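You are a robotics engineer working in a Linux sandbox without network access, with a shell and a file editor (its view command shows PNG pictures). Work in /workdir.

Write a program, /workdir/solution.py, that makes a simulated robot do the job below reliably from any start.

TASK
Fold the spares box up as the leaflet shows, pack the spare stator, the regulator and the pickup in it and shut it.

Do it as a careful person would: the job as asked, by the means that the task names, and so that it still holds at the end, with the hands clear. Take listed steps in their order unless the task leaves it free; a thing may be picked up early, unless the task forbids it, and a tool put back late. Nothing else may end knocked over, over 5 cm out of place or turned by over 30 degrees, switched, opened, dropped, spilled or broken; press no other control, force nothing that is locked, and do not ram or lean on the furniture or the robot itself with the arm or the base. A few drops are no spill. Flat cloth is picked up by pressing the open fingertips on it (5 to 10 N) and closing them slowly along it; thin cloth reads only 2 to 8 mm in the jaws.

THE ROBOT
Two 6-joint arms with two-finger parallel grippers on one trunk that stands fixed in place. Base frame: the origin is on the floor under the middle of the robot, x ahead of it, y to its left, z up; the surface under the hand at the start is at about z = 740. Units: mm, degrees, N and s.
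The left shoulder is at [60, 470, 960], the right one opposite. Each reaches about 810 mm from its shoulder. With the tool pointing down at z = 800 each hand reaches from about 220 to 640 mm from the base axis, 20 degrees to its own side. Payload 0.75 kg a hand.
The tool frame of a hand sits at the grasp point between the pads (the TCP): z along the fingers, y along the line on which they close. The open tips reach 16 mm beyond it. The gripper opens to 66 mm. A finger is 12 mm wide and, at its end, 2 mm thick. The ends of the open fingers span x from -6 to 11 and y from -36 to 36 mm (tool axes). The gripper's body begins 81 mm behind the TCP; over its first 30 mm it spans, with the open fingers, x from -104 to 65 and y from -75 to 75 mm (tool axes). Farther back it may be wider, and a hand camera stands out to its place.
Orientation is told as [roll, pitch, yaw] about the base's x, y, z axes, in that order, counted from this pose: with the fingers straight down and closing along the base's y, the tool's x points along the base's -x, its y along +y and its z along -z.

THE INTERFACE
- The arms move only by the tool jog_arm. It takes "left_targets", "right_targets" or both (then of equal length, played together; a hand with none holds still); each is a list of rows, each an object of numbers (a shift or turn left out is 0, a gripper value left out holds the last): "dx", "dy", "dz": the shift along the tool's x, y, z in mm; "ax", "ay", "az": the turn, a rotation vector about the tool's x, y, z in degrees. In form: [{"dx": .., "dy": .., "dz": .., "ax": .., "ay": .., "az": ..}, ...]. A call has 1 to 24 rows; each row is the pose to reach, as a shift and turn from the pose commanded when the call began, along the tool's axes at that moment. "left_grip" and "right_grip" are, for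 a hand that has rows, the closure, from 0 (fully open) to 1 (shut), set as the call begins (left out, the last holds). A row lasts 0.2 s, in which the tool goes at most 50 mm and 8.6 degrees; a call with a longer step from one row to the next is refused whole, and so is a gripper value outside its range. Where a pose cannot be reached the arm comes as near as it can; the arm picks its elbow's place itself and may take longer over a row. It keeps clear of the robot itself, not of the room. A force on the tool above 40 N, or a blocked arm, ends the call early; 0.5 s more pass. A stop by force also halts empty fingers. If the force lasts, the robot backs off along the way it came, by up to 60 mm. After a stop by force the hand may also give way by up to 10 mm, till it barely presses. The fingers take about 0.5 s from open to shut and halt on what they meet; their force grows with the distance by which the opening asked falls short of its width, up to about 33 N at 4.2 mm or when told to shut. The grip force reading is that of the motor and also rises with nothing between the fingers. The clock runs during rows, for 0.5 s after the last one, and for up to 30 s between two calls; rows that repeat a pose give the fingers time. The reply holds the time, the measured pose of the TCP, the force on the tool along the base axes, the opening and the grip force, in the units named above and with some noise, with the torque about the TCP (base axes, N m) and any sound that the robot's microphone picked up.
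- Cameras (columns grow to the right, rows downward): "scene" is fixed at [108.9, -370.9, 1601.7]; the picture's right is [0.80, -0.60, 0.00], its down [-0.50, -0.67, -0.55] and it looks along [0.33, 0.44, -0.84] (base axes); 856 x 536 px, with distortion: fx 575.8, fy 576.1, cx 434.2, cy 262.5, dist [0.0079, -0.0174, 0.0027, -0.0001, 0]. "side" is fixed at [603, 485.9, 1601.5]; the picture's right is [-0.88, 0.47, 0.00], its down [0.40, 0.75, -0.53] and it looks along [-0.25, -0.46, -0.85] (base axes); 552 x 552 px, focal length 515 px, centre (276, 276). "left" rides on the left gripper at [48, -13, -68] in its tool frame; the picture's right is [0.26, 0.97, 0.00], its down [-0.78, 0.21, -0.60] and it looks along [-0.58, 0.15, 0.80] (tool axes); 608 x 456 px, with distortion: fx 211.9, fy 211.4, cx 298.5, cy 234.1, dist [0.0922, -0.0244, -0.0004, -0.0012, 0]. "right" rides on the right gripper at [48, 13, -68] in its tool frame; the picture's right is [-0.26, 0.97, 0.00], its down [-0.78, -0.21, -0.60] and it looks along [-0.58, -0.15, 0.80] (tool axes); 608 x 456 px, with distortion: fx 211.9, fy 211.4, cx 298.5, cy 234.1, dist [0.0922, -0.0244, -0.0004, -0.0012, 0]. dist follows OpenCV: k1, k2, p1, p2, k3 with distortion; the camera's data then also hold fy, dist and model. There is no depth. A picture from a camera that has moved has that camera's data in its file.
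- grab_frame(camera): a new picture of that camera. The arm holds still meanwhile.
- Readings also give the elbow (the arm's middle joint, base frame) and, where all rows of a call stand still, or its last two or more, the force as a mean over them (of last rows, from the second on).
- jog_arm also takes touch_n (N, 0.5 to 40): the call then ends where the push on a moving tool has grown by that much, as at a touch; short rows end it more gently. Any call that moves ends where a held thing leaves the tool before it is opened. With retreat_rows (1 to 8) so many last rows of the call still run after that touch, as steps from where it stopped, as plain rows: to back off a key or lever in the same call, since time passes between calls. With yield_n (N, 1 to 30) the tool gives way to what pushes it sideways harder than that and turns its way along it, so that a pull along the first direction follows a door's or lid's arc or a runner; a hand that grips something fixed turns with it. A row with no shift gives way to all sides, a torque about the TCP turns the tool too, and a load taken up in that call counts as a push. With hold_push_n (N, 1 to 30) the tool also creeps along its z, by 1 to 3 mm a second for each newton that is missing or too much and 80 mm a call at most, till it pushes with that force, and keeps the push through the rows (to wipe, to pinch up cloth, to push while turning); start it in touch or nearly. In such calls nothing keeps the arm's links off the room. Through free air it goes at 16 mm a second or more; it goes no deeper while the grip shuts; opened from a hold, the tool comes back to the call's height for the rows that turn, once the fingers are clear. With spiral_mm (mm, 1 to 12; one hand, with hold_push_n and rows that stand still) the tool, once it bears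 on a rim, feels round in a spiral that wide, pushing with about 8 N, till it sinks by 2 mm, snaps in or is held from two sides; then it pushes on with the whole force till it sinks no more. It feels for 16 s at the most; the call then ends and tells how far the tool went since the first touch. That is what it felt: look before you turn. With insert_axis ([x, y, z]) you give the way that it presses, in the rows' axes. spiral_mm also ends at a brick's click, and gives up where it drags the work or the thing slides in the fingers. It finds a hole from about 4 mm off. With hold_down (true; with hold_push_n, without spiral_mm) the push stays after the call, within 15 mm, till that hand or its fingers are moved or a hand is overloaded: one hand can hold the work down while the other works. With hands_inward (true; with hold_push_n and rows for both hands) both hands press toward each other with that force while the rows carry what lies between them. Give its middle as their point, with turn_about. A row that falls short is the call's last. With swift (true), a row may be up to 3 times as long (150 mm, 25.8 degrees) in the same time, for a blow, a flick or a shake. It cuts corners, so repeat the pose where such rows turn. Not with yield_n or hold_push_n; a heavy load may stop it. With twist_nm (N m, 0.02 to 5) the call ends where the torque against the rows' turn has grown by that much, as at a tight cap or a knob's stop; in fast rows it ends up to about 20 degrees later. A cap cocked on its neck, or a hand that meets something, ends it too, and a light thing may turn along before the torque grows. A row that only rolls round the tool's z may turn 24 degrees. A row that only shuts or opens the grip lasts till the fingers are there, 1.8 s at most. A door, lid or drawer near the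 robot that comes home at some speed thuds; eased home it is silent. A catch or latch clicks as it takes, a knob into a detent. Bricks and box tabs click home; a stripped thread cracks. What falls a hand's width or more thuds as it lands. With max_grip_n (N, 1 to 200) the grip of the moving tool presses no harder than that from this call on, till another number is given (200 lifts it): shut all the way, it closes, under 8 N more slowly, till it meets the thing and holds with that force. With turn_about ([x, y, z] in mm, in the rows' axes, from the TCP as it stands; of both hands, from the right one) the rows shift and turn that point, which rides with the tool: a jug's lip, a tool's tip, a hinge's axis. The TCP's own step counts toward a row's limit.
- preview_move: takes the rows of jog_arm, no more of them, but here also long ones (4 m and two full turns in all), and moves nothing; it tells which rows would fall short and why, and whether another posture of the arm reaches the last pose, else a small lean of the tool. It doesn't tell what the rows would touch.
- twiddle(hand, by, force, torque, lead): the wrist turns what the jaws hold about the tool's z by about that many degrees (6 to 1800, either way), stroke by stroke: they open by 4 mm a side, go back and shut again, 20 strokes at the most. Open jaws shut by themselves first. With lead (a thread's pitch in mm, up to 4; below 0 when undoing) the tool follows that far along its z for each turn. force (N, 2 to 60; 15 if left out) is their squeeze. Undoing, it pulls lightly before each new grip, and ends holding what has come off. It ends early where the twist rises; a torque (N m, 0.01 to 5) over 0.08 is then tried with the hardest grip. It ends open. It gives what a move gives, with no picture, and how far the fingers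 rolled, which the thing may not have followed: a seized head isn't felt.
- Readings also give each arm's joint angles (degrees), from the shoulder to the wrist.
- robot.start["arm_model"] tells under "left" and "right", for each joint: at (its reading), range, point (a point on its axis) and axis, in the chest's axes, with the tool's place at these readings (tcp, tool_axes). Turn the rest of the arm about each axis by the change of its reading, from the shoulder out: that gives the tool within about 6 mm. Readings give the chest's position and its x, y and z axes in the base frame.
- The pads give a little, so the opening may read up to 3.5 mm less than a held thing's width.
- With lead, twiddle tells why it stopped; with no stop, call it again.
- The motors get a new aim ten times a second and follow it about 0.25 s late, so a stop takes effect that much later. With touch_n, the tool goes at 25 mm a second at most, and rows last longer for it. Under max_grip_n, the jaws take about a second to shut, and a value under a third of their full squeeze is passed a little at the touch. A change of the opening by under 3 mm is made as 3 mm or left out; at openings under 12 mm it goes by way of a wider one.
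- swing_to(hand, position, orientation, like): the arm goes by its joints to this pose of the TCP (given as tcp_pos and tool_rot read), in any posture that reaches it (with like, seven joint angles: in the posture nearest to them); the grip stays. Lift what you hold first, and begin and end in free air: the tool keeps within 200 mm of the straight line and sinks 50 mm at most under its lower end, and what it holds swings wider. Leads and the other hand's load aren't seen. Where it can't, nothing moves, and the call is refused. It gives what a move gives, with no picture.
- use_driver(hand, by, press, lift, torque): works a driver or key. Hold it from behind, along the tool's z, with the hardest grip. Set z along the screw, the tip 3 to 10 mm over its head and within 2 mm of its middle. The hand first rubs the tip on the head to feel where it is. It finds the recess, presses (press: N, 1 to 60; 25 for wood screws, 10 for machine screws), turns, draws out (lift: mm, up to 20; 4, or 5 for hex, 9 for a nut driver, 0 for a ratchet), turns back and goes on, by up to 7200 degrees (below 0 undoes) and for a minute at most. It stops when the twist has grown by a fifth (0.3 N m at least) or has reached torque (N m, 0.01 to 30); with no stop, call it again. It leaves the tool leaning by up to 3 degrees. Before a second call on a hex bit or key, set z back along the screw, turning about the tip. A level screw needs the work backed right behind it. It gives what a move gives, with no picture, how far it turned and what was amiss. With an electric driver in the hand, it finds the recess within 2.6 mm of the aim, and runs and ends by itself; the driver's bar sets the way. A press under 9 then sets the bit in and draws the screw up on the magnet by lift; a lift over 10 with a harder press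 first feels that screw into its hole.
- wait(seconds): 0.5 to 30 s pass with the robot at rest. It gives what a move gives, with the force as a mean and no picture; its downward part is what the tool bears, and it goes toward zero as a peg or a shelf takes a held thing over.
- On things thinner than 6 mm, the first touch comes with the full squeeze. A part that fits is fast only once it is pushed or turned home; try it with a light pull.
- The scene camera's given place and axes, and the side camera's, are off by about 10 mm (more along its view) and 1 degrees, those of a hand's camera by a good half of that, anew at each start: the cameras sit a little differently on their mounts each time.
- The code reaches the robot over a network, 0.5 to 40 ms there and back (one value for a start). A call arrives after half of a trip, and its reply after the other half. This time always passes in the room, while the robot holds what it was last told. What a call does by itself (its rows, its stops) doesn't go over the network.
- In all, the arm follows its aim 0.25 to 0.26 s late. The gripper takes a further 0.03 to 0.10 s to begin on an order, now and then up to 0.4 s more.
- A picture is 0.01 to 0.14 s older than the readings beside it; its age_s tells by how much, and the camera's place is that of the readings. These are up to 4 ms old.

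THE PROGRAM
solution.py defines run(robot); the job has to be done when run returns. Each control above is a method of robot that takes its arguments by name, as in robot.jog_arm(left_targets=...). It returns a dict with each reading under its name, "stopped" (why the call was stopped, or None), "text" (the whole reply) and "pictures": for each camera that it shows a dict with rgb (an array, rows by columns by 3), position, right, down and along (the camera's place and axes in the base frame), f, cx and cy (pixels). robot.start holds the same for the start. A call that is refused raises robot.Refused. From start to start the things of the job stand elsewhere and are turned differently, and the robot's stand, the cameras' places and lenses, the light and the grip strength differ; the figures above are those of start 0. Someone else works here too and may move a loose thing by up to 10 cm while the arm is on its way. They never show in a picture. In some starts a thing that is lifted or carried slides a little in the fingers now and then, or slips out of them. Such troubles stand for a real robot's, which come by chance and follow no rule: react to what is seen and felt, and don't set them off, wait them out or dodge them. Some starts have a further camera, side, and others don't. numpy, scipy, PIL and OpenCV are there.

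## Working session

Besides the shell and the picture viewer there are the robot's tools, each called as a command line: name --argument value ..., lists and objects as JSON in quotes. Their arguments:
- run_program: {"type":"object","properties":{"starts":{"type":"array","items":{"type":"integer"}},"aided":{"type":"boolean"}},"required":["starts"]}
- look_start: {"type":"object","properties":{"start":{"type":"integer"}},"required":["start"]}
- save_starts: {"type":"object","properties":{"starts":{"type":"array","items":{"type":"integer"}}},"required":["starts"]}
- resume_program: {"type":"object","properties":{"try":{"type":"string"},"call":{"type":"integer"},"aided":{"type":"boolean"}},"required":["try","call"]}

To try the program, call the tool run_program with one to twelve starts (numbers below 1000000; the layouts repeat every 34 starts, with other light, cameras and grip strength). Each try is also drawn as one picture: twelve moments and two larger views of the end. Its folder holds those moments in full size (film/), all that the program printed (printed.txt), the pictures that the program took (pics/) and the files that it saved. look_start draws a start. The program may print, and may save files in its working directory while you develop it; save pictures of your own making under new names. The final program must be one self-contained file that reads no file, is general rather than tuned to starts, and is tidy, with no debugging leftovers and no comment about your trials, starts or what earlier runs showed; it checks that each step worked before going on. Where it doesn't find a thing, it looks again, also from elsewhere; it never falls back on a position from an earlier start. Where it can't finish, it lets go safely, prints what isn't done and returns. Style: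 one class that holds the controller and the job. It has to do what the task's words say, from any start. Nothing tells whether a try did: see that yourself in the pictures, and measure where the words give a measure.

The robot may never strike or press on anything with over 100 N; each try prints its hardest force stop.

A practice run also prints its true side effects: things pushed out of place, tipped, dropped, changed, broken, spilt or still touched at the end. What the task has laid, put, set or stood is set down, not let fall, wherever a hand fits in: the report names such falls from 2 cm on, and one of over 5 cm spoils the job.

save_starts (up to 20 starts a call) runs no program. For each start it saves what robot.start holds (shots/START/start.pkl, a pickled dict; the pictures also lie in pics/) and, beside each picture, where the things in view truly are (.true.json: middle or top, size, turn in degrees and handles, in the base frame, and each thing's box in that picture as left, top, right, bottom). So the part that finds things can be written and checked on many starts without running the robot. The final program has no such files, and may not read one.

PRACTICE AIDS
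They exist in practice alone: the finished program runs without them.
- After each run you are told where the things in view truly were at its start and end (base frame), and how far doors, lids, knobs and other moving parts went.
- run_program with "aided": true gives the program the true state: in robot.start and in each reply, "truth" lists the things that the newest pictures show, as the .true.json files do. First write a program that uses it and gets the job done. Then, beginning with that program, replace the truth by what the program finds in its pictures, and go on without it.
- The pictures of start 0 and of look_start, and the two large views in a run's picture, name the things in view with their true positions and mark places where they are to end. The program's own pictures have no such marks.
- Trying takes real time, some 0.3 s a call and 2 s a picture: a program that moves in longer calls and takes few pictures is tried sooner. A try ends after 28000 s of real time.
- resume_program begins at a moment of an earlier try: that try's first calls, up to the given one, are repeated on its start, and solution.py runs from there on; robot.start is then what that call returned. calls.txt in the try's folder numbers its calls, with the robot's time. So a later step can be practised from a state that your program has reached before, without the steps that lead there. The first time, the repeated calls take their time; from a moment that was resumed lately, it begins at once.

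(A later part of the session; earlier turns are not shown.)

```bash
cd /workdir && wc -l dev/*.py && cat dev/e_pack.py
```

```text
   168 dev/a_head.py
   209 dev/b_motion.py
   336 dev/c_vision.py
   156 dev/cc_parts.py
   387 dev/d_fold.py
    23 dev/e1.py
    16 dev/e10.py
    17 dev/e11.py
    13 dev/e12.py
    20 dev/e13.py
    20 dev/e14.py
    24 dev/e15.py
     5 dev/e16.py
    26 dev/e2.py
    18 dev/e3.py
    16 dev/e4.py
    20 dev/e5.py
    24 dev/e6.py
    19 dev/e7.py
    13 dev/e8.py
    20 dev/e9.py
   249 dev/e_pack.py
    29 dev/exp_cal.py
   230 dev/f_job.py
     3 dev/g0.py
     7 dev/g1.py
   156 dev/x_dev.py
  2224 total

    # ------------------------------------------------------------------ packing and shutting

    def survey(self):
        """Looks over the table with the right hand's camera until no part is missing. Returns the views."""
        self.park("left")
        self.park("right", self.tool(90))
        self.grip("right", 66)
        views, matches = [], []
        for x, ys, enough in ((370, (-350, -255, -160, -65), 0.7), (430, (-85, -190, -295, -400), 0.63),
                              (310, (-480, -380, -280, -180, -80, 0), 0.57)):
            for y in ys:
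                self.travel({"right": (np.array([x, y, 970.0]), self.tool(90))})
                views.append(self.grab("right"))
                matches += self.spot_parts(views[-1])
            found = {part: np.array(place) for part, (likeness, *place) in self.assign(matches).items()
                     if likeness > enough and part not in self.packed}
            if all(part in found or part in self.places for part in self.PARTS):
                self.places.update(found)
                self.park("right")
                return views
        raise self.Setback("not all parts are to be seen")

    def in_box(self, part):
        """A part's u, v and yaw in the box frame."""
        offset = self.places[part] - self.place()
        return offset @ self.turn([0, 0, self.place()[2]])

    def floor_under(self, spot):
        u, v, _ = (np.r_[spot[:2], 0] - self.place()) @ self.turn([0, 0, self.place()[2]])
        return self.TABLE + self.CARD * (abs(u) < 97 and abs(v) < 77)

    def grasp_pose(self, part, spot, R, above=0.0):
        """The TCP pose, with the tool axes R, for a part that is that far above a spot."""
        facts = self.PARTS[part]
        tips = np.r_[spot[:2] + facts["offset"] * R[:2, 1], self.floor_under(spot) + facts["height"] + above]
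        return tips - R @ (3, 0, self.TIP), R

    def viewpoint(self, part, R):
        """The pose from which the hand's camera sees a part ahead of the fingers."""
        return self.grasp_pose(part, self.places[part], R)[0] - R @ (20, 0, 64), R

    def bearing(self, spot):
        """The direction in which a spot lies from the right shoulder."""
        x, y = spot[:2] - self.links["right"]["shoulder"][:2]
        return np.degrees(np.arctan2(y, x))

    def hindrance(self, pose, width):
        """How many centimetres of the card's edges lie where the open hand would be."""
        x, y, z = ((self.place_marks(self.marks, self.state)[0] - pose[0]) @ pose[1]).T
        taper = np.interp(z, (-70, -18, self.TIP), (30, 16, 4))
        fingers = (z < self.TIP) & (np.abs(x) < taper + 5) & (np.abs(np.abs(y) - (width + taper) / 2) < taper / 2 + 1)
        body = (z < -70) & ((np.abs(x + 11) < 26) & (np.abs(y) < 75) | (np.abs(x + 20) < 85) & (np.abs(y) < 30))
        return np.sum(fingers | body) / 4

    def grasp_axes(self, part):
        """The most upright tool axes with which the right hand reaches a part and keeps clear of other things."""
        facts, place = self.PARTS[part], self.places[part]
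        outward = self.bearing(place)
        yaws = (np.array(facts["grasps"]) + (0 if facts["offset"] else place[2] + 90) + 110) % 360 - 110
        body = np.array([(x, y, z) for x, width, z in ((-104, 30, -93), (-37, 75, -73), (15, 75, -73), (65, 25, -72))
                         for y in (-width, width)])
        options = []
        for (grasp, yaw), tilt in itertools.product(zip(facts["grasps"], yaws), range(0, 31, 5)):
            R = self.tool(yaw, tilt, outward)
            poses = self.grasp_pose(part, place, R), self.grasp_pose(part, place, R, 45), self.viewpoint(part, R)
            corners = poses[0][0] + body @ R.T
            if min(self.inverse("right", pose)[1] for pose in poses) < 5 or corners[:, 0].min() < 188:
                continue
            fingers = (poses[0][0] + np.outer((-1, 1), R[:, 1]) * (facts["open"] / 2 + 5))[:, :2]
            crowding = sum(max(0, self.PARTS[other]["radius"] + 14 - np.linalg.norm(finger - spot[:2]))
                           for other, spot in self.places.items() if other != part for finger in fingers)
            cost = tilt + 60 * abs(R[2, 1]) + 2 * crowding + 5 * self.hindrance(poses[0], facts["open"])
            crosswise = not facts["offset"] and grasp % 180 != 0
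            options.append((cost + 15 * crosswise + 0.02 * abs(yaw - facts["yaw"]), yaw, tilt))
        if not options:
            del self.places[part]
            raise self.Setback(f"the {part} is out of reach")
        return self.tool(*min(options)[1:], outward)

    def inspect(self, part, R):
        """Measures a part's place from close above. Returns by how much it was off."""
        self.approach("right", self.viewpoint(part, R), height=100)
        likeness, *place = self.match_part(self.grab("right"), part, self.places[part], 40)
        if likeness < 0.46:
            del self.places[part]
            raise self.Setback(f"the {part} isn't where it was")
        off, self.places[part] = place - self.places[part], np.array(place)
        period = self.PARTS[part]["period"]
        return np.hypot(*off[:2]) + abs((off[2] + period / 2) % period - period / 2) * (period > 90)

    def locate(self, part):
        """Looks at a part till its place is sure."""
        if part not in self.places:
            self.survey()
        self.park("left")
        self.rise("right", 90)
        self.grip("right", self.PARTS[part]["open"])
        for _ in range(3):
            if self.inspect(part, self.grasp_axes(part)) < 16:
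                return

    def pick(self, part):
        """Grips a part that has been located with the right hand. Returns the tool's axes."""
        facts, R = self.PARTS[part], self.grasp_axes(part)
        for _ in range(3):
            self.approach("right", self.grasp_pose(part, self.places[part], R, 32))
            self.settle("right", within=1.5)
            self.move({"right": [self.grasp_pose(part, self.places[part], R)]}, step=6)
            if self.miss("right")[2] > -9:
                break
            # The torque tells which finger has come down on the part.
            side = np.sign(np.cross(R[:, 1], (0, 0, 1)) @ self.reading["right_torque"])
            self.move({"right": [self.grasp_pose(part, self.places[part], R, 32)]}, step=12)
            self.places[part][:2] += 6 * side * R[:2, 1]
        else:
            raise self.Setback(f"the fingers don't get round the {part}")
        self.grip("right", 0)
        if not facts["held"][0] < self.reading["right_width"] < facts["held"][1]:
            raise self.Setback(f"the jaws missed the {part}")
        self.carried = part, self.places[part], R
        return R

    def check_load(self):
        part = self.carried[0]
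        if self.reading["right_width"] < self.PARTS[part]["held"][0] - 6:
            raise self.Setback(f"the {part} slipped from the jaws")

    def put(self, spot, R):
        """Sets the part that hangs over a spot down on it, and lifts the hand away."""
        part = self.carried[0]
        self.move({"right": [self.grasp_pose(part, spot, R, 12)]}, free=True)
        self.check_load()
        self.move({"right": [self.grasp_pose(part, spot, R, 1)] * 2}, step=4, push={"right": (0, 0, -3)})
        self.grip("right", min(self.reading["right_width"] + 12, 66))
        self.carried, self.places[part] = None, np.array(spot, float)
        p, R = self.pose("right")
        self.move({"right": [(p - 35 * R[:, 2], R)]}, step=12)
        self.rise("right", 80)

    def in_the_way(self, part):
        x, y, _ = self.places[part]
        upright = np.array([x, y, self.TABLE + 100]), self.tool(0)
        return y + self.PARTS[part]["radius"] > -192 or self.inverse("right", upright)[1] < 3

    def set_aside(self, part):
        """Moves a part to a free spot at the right, where the folding has no need of the table."""
        if part not in self.places:
            self.survey()
        if not self.in_the_way(part):
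            return
        self.locate(part)
        R = self.pick(part)
        place = self.places[part]
        others = np.array([spot[:2] for other, spot in self.places.items() if other != part] + [(0, 0)])
        room = np.linalg.norm(self.vacant[:, None] - others, axis=2).min(1)
        cost = np.linalg.norm(self.vacant - place[:2], axis=1) + 2 * np.abs(self.vacant[:, 1] + 265)
        spot = self.vacant[np.argmin(cost + 30 * np.maximum(0, 108 - room))]
        turn = self.bearing(spot) - self.bearing(place)
        spot, axes = np.r_[spot, place[2] + turn], self.turn([0, 0, turn]) @ R
        self.move({"right": [self.grasp_pose(part, place, R, 38), self.grasp_pose(part, spot, axes, 38)]},
                  step=14, free=True)
        self.put(spot, axes)

    def lies_right(self, part):
        """Whether a part lies in the box, leaving room for the lid's wings and flap and for the parts to come."""
        u, v, yaw = self.in_box(part)
        last = len(self.packed) == len(self.PARTS) - 1
        return ((last or np.linalg.norm(np.subtract(self.PARTS[part]["goal"], (u, v))) < 15)
                and np.all(np.abs(self.outline(part, yaw, 5) + (u, v - 3)) < (85, 60)))

    def pack(self, part):
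        """Lays a part into its corner of the box, and looks how it lies."""
        def over(u, v):
            return np.r_[self.place()[:2] + self.force((u, v, 0))[:2], place[2] + turn]

        facts = self.PARTS[part]
        self.tow(self.packing_station())
        for _ in range(3):
            self.locate(part)
            if self.lies_right(part):
                break
            grasp = self.pick(part)
            place = self.places[part]
            turns = facts["yaw"] + self.place()[2] - self.yaw_of(grasp) + np.array([0, 0 if facts["offset"] else 180])
            turn = min((turns + 180) % 360 - 180, key=abs)
            R = self.turn([0, 0, turn]) @ grasp
            height = 44 if self.in_box(part)[1] < -140 else 70
            self.move({"right": [self.grasp_pose(part, place, grasp, height)]}, step=12, free=True)
            self.check_load()
            self.travel({"right": self.grasp_pose(part, over(facts["goal"][0], -142), R, height)})
            self.look(cameras=("right", "scene"))
            self.check_load()
            ahead, goal = over(facts["goal"][0], -135), over(*facts["goal"])
            path = (ahead, 68), (goal, 64), (goal, 34)
            self.move({"right": [self.grasp_pose(part, spot, R, above) for spot, above in path]}, step=15, free=True)
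            self.settle("right", within=2)
            self.put(goal, R)
            self.inspect(part, R)
            if self.lies_right(part):
                break
        else:
            raise self.Setback(f"the {part} doesn't lie right")
        self.packed.add(part)

    def close_lid(self):
        """The left hand stands the back wall up and tips the lid down, while the right one tucks its flap in."""
        wall = self.flap_frame((0, 76.8), 90)[0]
        back = self.angle("back")

        def front(v, z):
            return self.at((0, v, z), self.tool(0, 52, 90))

        def astride(back, tilt=52.0, roll=0.0, away=0.0):
            R = self.turn([0, 0, -min(18, roll / 2)]) @ self.tool(-roll, tilt, -90)
            return self.at(wall(39, -3, back) + (0, away + roll / 15, 0), R, 33)

        self.grip("right", 0)
        self.approach("right", front(-115, 32))
        self.grip("left", 66)
        self.approach("left", astride(back, roll=90, away=70))
        self.look(cameras=self.HANDS)
        self.move({"right": [front(-86, 32)]}, free=True)
        self.settle("right")
        self.move({"right": [front(-79, 32)] * 2}, push={"right": self.force((0, 1.5, 0))})
        self.move({"left": [astride(back, roll=90, away=12)]}, free=True)
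        angles = np.linspace(back, 88, 12)
        pushes = [self.force((0, -np.interp(a, (back, 88), (0, 3.5)), 0)) for a in angles]
        self.move({"left": [astride(a, roll=90) for a in angles]}, step=50,
                  push={"left": np.array(pushes)})
        self.move({"left": [astride(88, 52, roll) for roll in range(85, -1, -5)]}, step=50,
                  push={"left": self.force((0, -3, 0))})
        for tilt in (46, 40, 35):
            self.move({"left": [astride(88, tilt)]}, step=50, push={"left": self.force((0, -3, -0.5))})
            if self.miss("left")[2] < -9:
                raise self.Setback("a wing catches on a side")
        before = self.tip("left", 33)
        self.move({"right": [front(-98, 35), front(-104, 93)]}, free=True)
        self.state[self.slot["place"][:2]] += self.force((0, (self.tip("left", 33) - before)[1], 0))[:2]
        self.move({"right": [front(-56, 93)]}, step=5, push={"right": self.force((0, 2, 0))})
        self.move({"left": [astride(88, 24)], "right": [front(-58, 64)]}, step=2,
                  push={"left": self.force((0, -2, -1)), "right": self.force((0, 2.5, 0))})
        if self.miss("left")[2] < -7:
            raise self.Setback("the flap doesn't go in")
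        self.move({"right": [front(-100, 70)]})
        for tilt, down in ((18, 1), (13, 2), (10, 5), (9, 8), (12, 2), (20, 0)):
            self.move({"left": [astride(88, tilt)] * 2}, step=50, push={"left": self.force((0, -2, -down))})
        self.move({"left": [astride(88, 20, away=12)]}, step=2)
        self.move({"left": [astride(88, 30, away=80)]})
```

```bash
cd /workdir && cat dev/cc_parts.py dev/f_job.py
```

```text
    # ------------------------------------------------------------------ seeing the parts and the table

    @classmethod
    def solids(cls, part):
        """A part as upright prisms, lowest first: outline, foot, top, and the colours of sides and top."""
        def block(x, y, width, depth):
            return np.array([(-1, -1), (1, -1), (1, 1), (-1, 1)]) * (width / 2, depth / 2) + (x, y)

        def disc(radius):
            return radius * np.array([cls.turn([0, 0, a])[:2, 0] for a in range(0, 360, 15)])

        if part == "stator":
            poles = [block(32, 0, 14, 19) @ cls.turn([0, 0, a])[:2, :2] for a in range(0, 360, 45)]
            return ([(disc(27), 0, 22, 0.13, 0.13)] + [(pole, 0, 22, 0.2, 0.16) for pole in poles]
                    + [(disc(19), 18, 18, 0.45, 0.45), (disc(13), 18, 18, None, None)])
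        if part == "regulator":
            return ([(block(0, 5, 56, 44), 0, 8, 0.55, 0.45), (block(0, -23, 23, 12), 1, 15, 0.15, 0.15)]
                    + [(block(8.2 * k, 5.5, 2.5, 45), 8, 22, 0.5, 0.5) for k in range(-3, 4)]
                    + [(block(8.2 * k, 5.5, 2.8, 45), 22, 22, 1.0, 1.0) for k in range(-3, 4)])
        brass = (0.6, 0.56, 0.28)
        return [(block(0, 0, 52, 18), 0, 2, brass, brass), (block(0, 0, 24, 22), 2, 21, 0.15, 0.15)]

    def outline(self, part, yaw, above=0.0):
        """The corners of what a part that is turned by yaw has above a height."""
        corners = np.vstack([solid[0] for solid in self.solids(part) if solid[2] > above])
        return corners @ self.turn([0, 0, -yaw])[:2, :2]

    def clear_map(self, view, xs, ys, height):
        """A view's colours over a grid on the table, and where the view is clear of its own fingers."""
        pixels = self.table_map(view, xs, ys, height).astype(np.float32)
        valid = np.all((pixels > 1) & (pixels < np.array(view["light"].shape[::-1]) - 2), -1)
        if view["camera"] in self.HANDS:
            eye = self.camera_pose(view)
            points = np.stack(np.broadcast_arrays(xs[None], ys[:, None], self.TABLE + height), -1)
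            rays = (points - eye[0]) @ eye[1]
            valid &= np.linalg.norm(rays[..., :2], axis=-1) < 1.8 * rays[..., 2]
            (shift, axes), errors = self.mount[view["camera"]], self.state[self.slot[view["camera"]][6:]]
            x, y, z = np.moveaxis(rays @ (self.turn(errors[3:]) @ axes).T, -1, 0)
            ahead, beside, behind = shift + errors[:3] - (11, 0, self.TIP)
            passes_at = beside + y / np.maximum(z / -behind, -x / (ahead + 30))
            valid &= (x * behind < z * ahead) | (np.abs(passes_at) < view["width"] / 2 - 2) & (x > -1.3 * z)
        return cv2.remap(view["colour"].astype(np.float32), pixels[..., 0], pixels[..., 1], cv2.INTER_LINEAR), valid

    def parts_map(self, view, xs, ys):
        """A map at the parts' height, where it is clear, and where it shows neither card nor a packed part."""
        image, valid = self.clear_map(view, xs, ys, 12)
        red, green, blue = np.moveaxis(image + 0.01, -1, 0)
        card = valid & (red > 1.22 * blue)
        if card.sum() > 1500:
            card &= green < red * (np.median(green[card] / red[card]) + 0.09)
            plain = cv2.morphologyEx(np.uint8(valid & ~card & (blue < 1.6 * red)), cv2.MORPH_OPEN, np.ones((3, 3))) > 0
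        else:
            plain = valid.copy()
        for part in self.packed:
            x, y, _ = self.places[part]
            plain &= np.hypot(xs[None] - x, ys[:, None] - y) > self.PARTS[part]["radius"] + 1
        return image, valid, plain

    def draw_part(self, part, yaw, shine, eye, ground, shadow, half):
        """A part with its shadow as a camera at eye, counted from the part's foot, maps it on the table."""
        def fill(corners, colour):
            hull = cv2.convexHull(np.round((corners + half) * 32).astype(np.int32))
            cv2.fillConvexPoly(image, hull, np.broadcast_to(colour, 3).tolist(), shift=4)

        def seen(outline, z):
            return eye[:2] + (outline @ turn - eye[:2]) * (eye[2] - 12) / (eye[2] - z)

        image, turn = np.tile(np.float32(ground), (4 * half + 1, 4 * half + 1, 1)), self.turn([0, 0, -yaw])[:2, :2]
        fill(seen(self.outline(part, 0, 5), 0), shadow * ground)
        image = cv2.blur(cv2.blur(image, (25, 25)), (25, 25))
        for outline, foot, top, *colours in self.solids(part):
            for corners, colour in zip((np.r_[seen(outline, foot), seen(outline, top)], seen(outline, top)), colours):
                fill(corners, np.minimum(shine * np.array(colour), 1.05) if colour else shadow ** 2 * ground)
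        return cv2.GaussianBlur(image, (0, 0), 0.8 + eye @ eye / eye[2] / 170)[::2, ::2]

    def match_part(self, view, part, spot, reach):
        """The likeness, x, y and yaw of a part that lies within reach of a spot."""
        half = self.PARTS[part]["radius"] + 12
        grid = np.arange(-half - reach, half + reach + 1.0)
        image, valid, plain = self.parts_map(view, spot[0] + grid, spot[1] + grid)
        if valid[reach:-reach, reach:-reach].mean() < 0.8 or plain.sum() < 300:
            return 0.0, *spot[:2], 0.0
        if self.floor_under(spot) > self.TABLE:
            ground, shadow = np.array([0.62, 0.48, 0.34]), 1.0
        else:
            ground, shadow = np.median(image[plain & (image.mean(2) >= np.median(image[plain].mean(1)))], axis=0), 0.5
        image[~plain] = ground
        eye = self.camera_pose(view)[0]

        def with_detail(picture):
            return picture, picture - cv2.GaussianBlur(picture, (0, 0), 5)

        def match(x, y, yaw, shine, mask=None, within=np.inf):
            template = self.draw_part(part, yaw, shine, eye - (x, y, self.TABLE), ground, shadow, half)
            scores = sum(cv2.matchTemplate(*pair, cv2.TM_CCOEFF_NORMED, mask=mask) / 2
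                         for pair in zip(layers, with_detail(template)))
            near = np.isfinite(scores) & (np.hypot(xs[None] - x, ys[:, None] - y) < within)
            _, score, _, (i, j) = cv2.minMaxLoc(np.where(near, scores, -1))
            patch = image[j:j + len(template), i:i + len(template)]
            score -= 0.3 * max(0, abs(np.log(patch.std((0, 1)).mean() / template.std((0, 1)).mean() + 0.01)) - 0.3)
            return float(score), xs[i], ys[j], yaw, shine

        layers, xs, ys = with_detail(image), spot[0] + grid[half:-half], spot[1] + grid[half:-half]
        _, x, y, yaw, _ = max(match(*spot[:2], yaw, 1.25) for yaw in range(0, self.PARTS[part]["period"], 10))
        likeness, *best = max(match(x, y, yaw + turn, shine) for turn in range(-6, 7, 2) for shine in (0.9, 1.25, 1.7))
        # What lies beside a part must not pull the match off by a fin.
        silhouette = np.zeros((2 * half + 1, 2 * half + 1), np.uint8)
        cv2.fillConvexPoly(silhouette, cv2.convexHull(np.int32(self.outline(part, best[2]) + half)), 1)
        return likeness, *match(*best, cv2.dilate(silhouette, np.ones((17, 17), np.uint8)), 14)[1:4]

    def spot_parts(self, view):
        """Matches the parts with the dark spots of a view. Yields a part, its likeness, x, y and yaw."""
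        xs, ys = np.arange(200, 720, 2.0), np.arange(-650, 400, 2.0)
        image, valid, plain = self.parts_map(view, xs, ys)
        light = np.where(plain, image.max(2), np.percentile(image.max(2)[valid], 70))
        ground = cv2.medianBlur(np.clip(200 * light, 0, 255).astype(np.uint8), 71) / 200
        dark = cv2.GaussianBlur(np.clip(0.88 - light / (ground + 0.01), 0, 0.25) * (ground > 0.4), (0, 0), 7)
        near = valid & (np.hypot(xs[None] - view["position"][0], ys[:, None] - view["position"][1]) < 330)
        peaks = np.argwhere((dark == cv2.dilate(dark, np.ones((25, 25)))) & (dark > 0.025) & near)
        for (j, i), part in itertools.product(sorted(peaks, key=lambda peak: -dark[tuple(peak)])[:8], self.PARTS):
            yield part, self.match_part(view, part, (xs[i], ys[j]), 24)

    @staticmethod
    def assign(matches):
        """Gives each part its best match, the clearest first, and no two the same spot."""
        found = {}
        for part, match in sorted(matches, key=lambda entry: -entry[1][0]):
            if part not in found and all(np.hypot(match[1] - m[1], match[2] - m[2]) > 40 for m in found.values()):
                found[part] = match
        return found

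    def map_table(self, views):
        """Finds the table's near edge, and the spots at the right where a part can be set aside."""
        xs, ys = np.arange(120, 660, 2.0), np.arange(-460, 60, 2.0)
        maps = [self.clear_map(view, xs, ys, 0) for view in views]
        white = np.any([valid & (np.ptp(image, axis=2) < 0.16 * image.mean(2)) & (image.mean(2) > 0.4)
                        for image, valid in maps], 0)
        blank = np.zeros(white.shape, np.uint8)
        for name, (p, R) in self.panel_frames().items():
            corners = (p + np.array(self.PANELS[name][3]) @ R[:, :2].T)[:, :2] - (xs[0], ys[0])
            cv2.fillConvexPoly(blank, np.round(corners / 2).astype(np.int32), 1)
        bare = (cv2.dilate(blank, np.ones((21, 21), np.uint8)) == 0) & (ys > -310)[:, None]
        steps = np.zeros((2, len(xs) - 8))
        for image, valid in maps:
            near, far, both = image[:, :-8], image[:, 8:], (valid & bare)[:, :-8] & (valid & bare)[:, 8:]
            lows = np.min([image[:, k:k - 8].mean(2) for k in range(8)], 0)
            change = np.maximum(np.abs(far - near).max(2), far.mean(2) - lows) / (far.mean(2) + 0.05)
            steps += [((change > 0.13) & both).sum(0), both.sum(0)]
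        stepped = (steps[0] > 0.75 * steps[1]) & (steps[1] > 20) & (xs[4:-4] < 360)
        self.edge = xs[:-8][stepped].max(initial=150) + 2
        inside = cv2.distanceTransform(np.uint8(np.pad(white & (xs > self.edge), 1)), cv2.DIST_L2, 3)[1:-1, 1:-1] * 2
        spots = [(x, y, inside[j, i]) for i, x in enumerate(xs) for j, y in enumerate(ys) if i % 5 == j % 5 == 0
                 and x > 290 and y < -245 and np.hypot(x - 60, y + 470) < 565]
        spots = np.array(spots)
        self.vacant = spots[spots[:, 2] >= min(48, np.percentile(spots[:, 2], 90)), :2]

    # ------------------------------------------------------------------ the steps

    def calibrate(self):
        """Finds the blank, and on it the errors of both arms and of the cameras."""
        self.setup_model()
        for hand in sorted(self.HANDS, key=lambda h: -abs(self.read_pose(h)[0][1])):
            self.synchronise(hand)
            self.park(hand)
        far = [self.grab(camera) for camera in (*self.fixed_cameras, *self.HANDS)]
        close = []
        for hand, way in zip(self.HANDS, (1, -1)):
            self.grip(hand, 66)
            for x, y, z, yaw, tilt in ((330, 60, 900, 0, 0), (330, 0, 850, -80, 30), (380, 110, 850, 70, 0)):
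                self.travel({hand: (np.array([x, way * y, z]), self.tool(way * yaw, tilt, -90 * way))})
                close.append(self.grab(hand))
            self.calibrate_mount(dict(close[-3], light=np.max([view["light"] for view in close[-3:]], 0)))
            self.park(hand)
        self.state[self.slot["place"]] = self.search_box(far + close[::3], np.arange(-90, 270, 3.0))
        rough = self.fit(far + close[::3], (40, 30, 20, 12, 8, 5, 3))
        result = self.fit(far + close, (30, 20, 12, 8, 5, 3, 2, 1.5), rough["state"])
        if result["share"] < 0.45:
            raise self.Setback("the pictures of the blank don't agree")
        self.state, self.cov = result["state"], result["cov"]
        self.look(shifted=(2, 2, 1))

    def find_parts(self):
        self.map_table(self.survey())

    def fold_flap(self, name, secure, hinge, outward, length, R, over, rest, twist=0.0, lean=0.0):
        """Once secure has the right hand hold the box down, the left one folds a flap over till it stays upright."""
        out = self.turn([0, 0, outward])[:2, 0]
        for count in range(7):
            if self.angle(name) >= rest:
                return
            if not count or self.angle(name) < 3.5:
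                secure()
            self.bear("right", 18, 3 * out)
            if self.angle(name) < 3.5:
                self.start_flap("left", hinge, outward, length + 0.8, self.turn([0, 0, twist]) @ R, 9, 45)
                self.look({name: (0, 27)})
            else:
                self.raise_flap("left", hinge, outward, length, R, self.angle(name), over, lean)
                self.rise("left", 90)
                self.look(self.loose)
                over, rest = min(over + 4, 180), rest - 1.5
        raise self.Setback(f"the {name} doesn't stay up")

    def fold_side(self, mark):
        s = 1 if mark == "+" else -1
        name = "side" + mark
        self.loose = {name: (0, 110), "front ear" + mark: (-60, 10), "back ear" + mark: (-60, 10)}
        x = max(330, self.edge + 70) if s > 0 else max(405, self.edge + 170)
        goal = (x, 45, 0) if s > 0 else (x, 30 - 0.3 * (x - 405), 4)

        def secure():
            self.bring_near(goal, *((30, 7) if s > 0 else (95, 12)))
            self.hold("right", -27 * s, 4, 30)
            self.shift("right", goal)
            self.hold("right", -27 * s, 4, 30)

        R = self.turn([-20, 0, 0]) @ self.tool(90, 7, 90 + 90 * s)
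        self.fold_flap(name, secure, (96.5 * s, 25), 90 - 90 * s, 51.2, R, 165, 87, 7 * s)

    def turn_in(self, ear):
        hand, side = "left" if ear.startswith("back") else "right", "side" + ear[-1]
        self.loose = {ear: (-50, 115), side: (60, 100)}
        goal = (max(335, self.edge + 55), 20, -1) if ear[-1] == "+" else (395, 25, 2)
        for _ in range(5):
            if self.angle(ear) > 78:
                return
            self.bring_near(goal, 90, 9)
            self.hold(self.other(hand), 0, -130 if hand == "left" else 150)
            self.shift(self.other(hand), goal)
            if abs(self.place()[2] - goal[2]) < 11:
                self.bear(self.other(hand), 10)
                self.fold_ear(hand, ear, 175 if hand == "left" else 165)
                self.look(self.loose)
        raise self.Setback(f"the {ear} doesn't stay in")

    def fold_front(self):
        self.loose = {"front": (0, 95), "top": (0, 95), "inner": (0, 100)}
        if self.clicks < 2:
            self.bring_near((max(365, self.edge + 55), 20, 2), 45, 12)
            self.hold("left", 0, 54, 28, narrow=True)
            self.bear("left", 20, (0, -3))
            for _ in range(4):
                if self.angle("front") > 30 or self.panel_point("inner", (0, -183))[2] > 18:
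                    break
                self.start_flap("right", (0, -76.6), -90, 106.8, self.tool(0, 7, 90), 8, 60)
                self.look({"front": (0, 50), "top": (0, 30)})
            else:
                raise self.Setback("the front wall stays flat")
            self.raise_front("right")
            self.roll_front("right")
            self.lock_front("right")
        if self.clicks < 2:
            raise self.Setback("the tabs haven't clicked")
        self.loose = {}
        for crease, angle in (("front", 90), ("top", 80), ("inner", 100), ("side+", 89), ("side-", 89),
                              ("front ear+", 89), ("front ear-", 89)):
            self.state[self.slot[crease]] = angle
            self.loosen(self.slot[crease], 1.5)
        self.look()

    def fold_lid_edge(self, name):
        s = {"wing+": 1, "wing-": -1, "flap": 0}[name]
        self.loose = {name: (0, 110)}
        x = max(404, self.edge + 160) if s < 0 else max(340, self.edge + 55)

        def secure():
            self.tow((x, -78 - 0.6 * max(0, x - 400), (3 - (x - 404) / 10) * (s < 0)))
            self.hold("right", -20 * s, 174, 37)

        if s:
            R = self.turn([-22, 0, 0]) @ self.tool(90, 7, 90 + 90 * s)
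            self.fold_flap(name, secure, (91.8 * s, 205), 90 - 90 * s, 43.2, R, 173, 89.5, 7 * s)
        else:
            # Left a little open, the flap presses on the inner wall and so keeps the lid shut.
            self.fold_flap(name, secure, (0, 271.1), 90, 42.2, self.tool(0, 16, -90), 136, 60, lean=18)

    def packing_station(self):
        return max(390, self.edge + 105), -80, 2

    def fold_back(self):
        """Breaks the lid's crease with the back wall held flat, then raises that wall with the floor held."""
        self.loose = {"back": (0, 70), "lid": (0, 70)}
        for _ in range(7):
            creased = self.angle("lid") > 12
            if creased and self.angle("back") > 24:
                return
            self.tow(self.packing_station())
            self.hold("right", 0, *((-2, 21) if creased else (97, 25)), narrow=True)
            self.bear("right", 16, (0, 2))
            if creased:
                self.raise_back("left")
                self.park("left")
                self.state[[self.slot["back"], self.slot["lid"]]] = 40, 46
                self.look(self.loose)
                continue
            self.state[self.slot["back"]] = 0
            if self.angle("lid") < 4:
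                self.start_flap("left", (0, 127.7), 90, 144.8, self.tool(0, 16, -90), 6, 60)
            else:
                self.lift_lid("left", upright=False)
            self.rise("left", 150)
            self.look({"lid": (0, 45)})
        raise self.Setback("the back wall stays flat")

    def is_shut(self):
        return self.angle("back") > 75 and self.angle("back") + self.angle("lid") > 158

    def shut(self):
        self.loose = {"back": (20, 95), "lid": (30, 100)}
        if not self.is_shut():
            self.tow(self.packing_station())
            self.close_lid()
            self.state[[self.slot["back"], self.slot["lid"]]] = 88, 90
        for hand in self.HANDS:
            self.park(hand)
        self.note(self.robot.wait(seconds=20))
        views = [self.grab(camera) for camera in (*self.HANDS, *self.fixed_cameras)]
        self.guess_creases(views, self.loose)
        self.measure(views, self.loose, (10, 10, 5))
        if not self.is_shut():
            raise self.Setback("the lid isn't down")

    # ------------------------------------------------------------------ the job

    def let_go(self):
        """Sets down what is carried, frees the fingers and takes both hands away."""
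        if self.carried:
            part, place, R = self.carried
            if self.reading["right_width"] > self.PARTS[part]["held"][0] - 6:
                self.approach("right", self.grasp_pose(part, place, R, 30))
                self.put(place, R)
            self.carried = None
            self.places.pop(part, None)
        for hand in sorted(self.HANDS, key=lambda h: h in self.holds):
            if self.shut_jaws[hand] and self.reading[hand + "_width"] > 1:
                self.grip(hand, min(self.reading[hand + "_width"] + 16, 66))
            p, R = self.pose(hand)
            if p[2] < self.TABLE + 120:
                self.move({hand: [(p - 60 * R[:, 2] + (0, 0, 6), R)]}, step=12)
            self.rise(hand, 110)
            self.synchronise(hand)
            self.park(hand)

    def attempt(self, what, step, *arguments):
        """Does a step; after a setback it lets go, looks at things anew and begins the step again."""
        self.loose = {}
        for count in range(5):
            try:
                if count:
                    self.let_go()
                    if step != self.calibrate:
                        self.relocate()
                return step(*arguments)
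            except (self.Setback, self.robot.Refused) as trouble:
                print(f"Trying to {what}: {trouble}.")
        raise self.Unfinished(what)

    def steps(self):
        yield "find the blank", self.calibrate
        yield "find the parts", self.find_parts
        for part in sorted(self.PARTS, key=lambda part: self.places[part][1]):
            yield f"move the {part} out of the way", self.set_aside, part
        for mark, which in ("+", "far"), ("-", "near"):
            yield f"raise the {which} side", self.fold_side, mark
        for ear in "back ear-", "back ear+", "front ear+", "front ear-":
            yield "turn the ears in", self.turn_in, ear
        yield "roll the front wall over and lock it", self.fold_front
        for name in "flap", "wing+", "wing-":
            yield "fold the lid's flap and wings", self.fold_lid_edge, name
        yield "raise the back wall", self.fold_back
        for part in self.PARTS:
            yield f"pack the {part}", self.pack, part
        yield "shut the box", self.shut

    def work(self):
        try:
            for step in self.steps():
                self.attempt(*step)
            print("The box is folded, packed and shut.")
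        except self.Unfinished as what:
            for _ in range(3):
                with contextlib.suppress(self.Setback, self.robot.Refused):
                    self.let_go()
                    break
            print(f"Not done: I couldn't {what}, and left the steps after that.")
```

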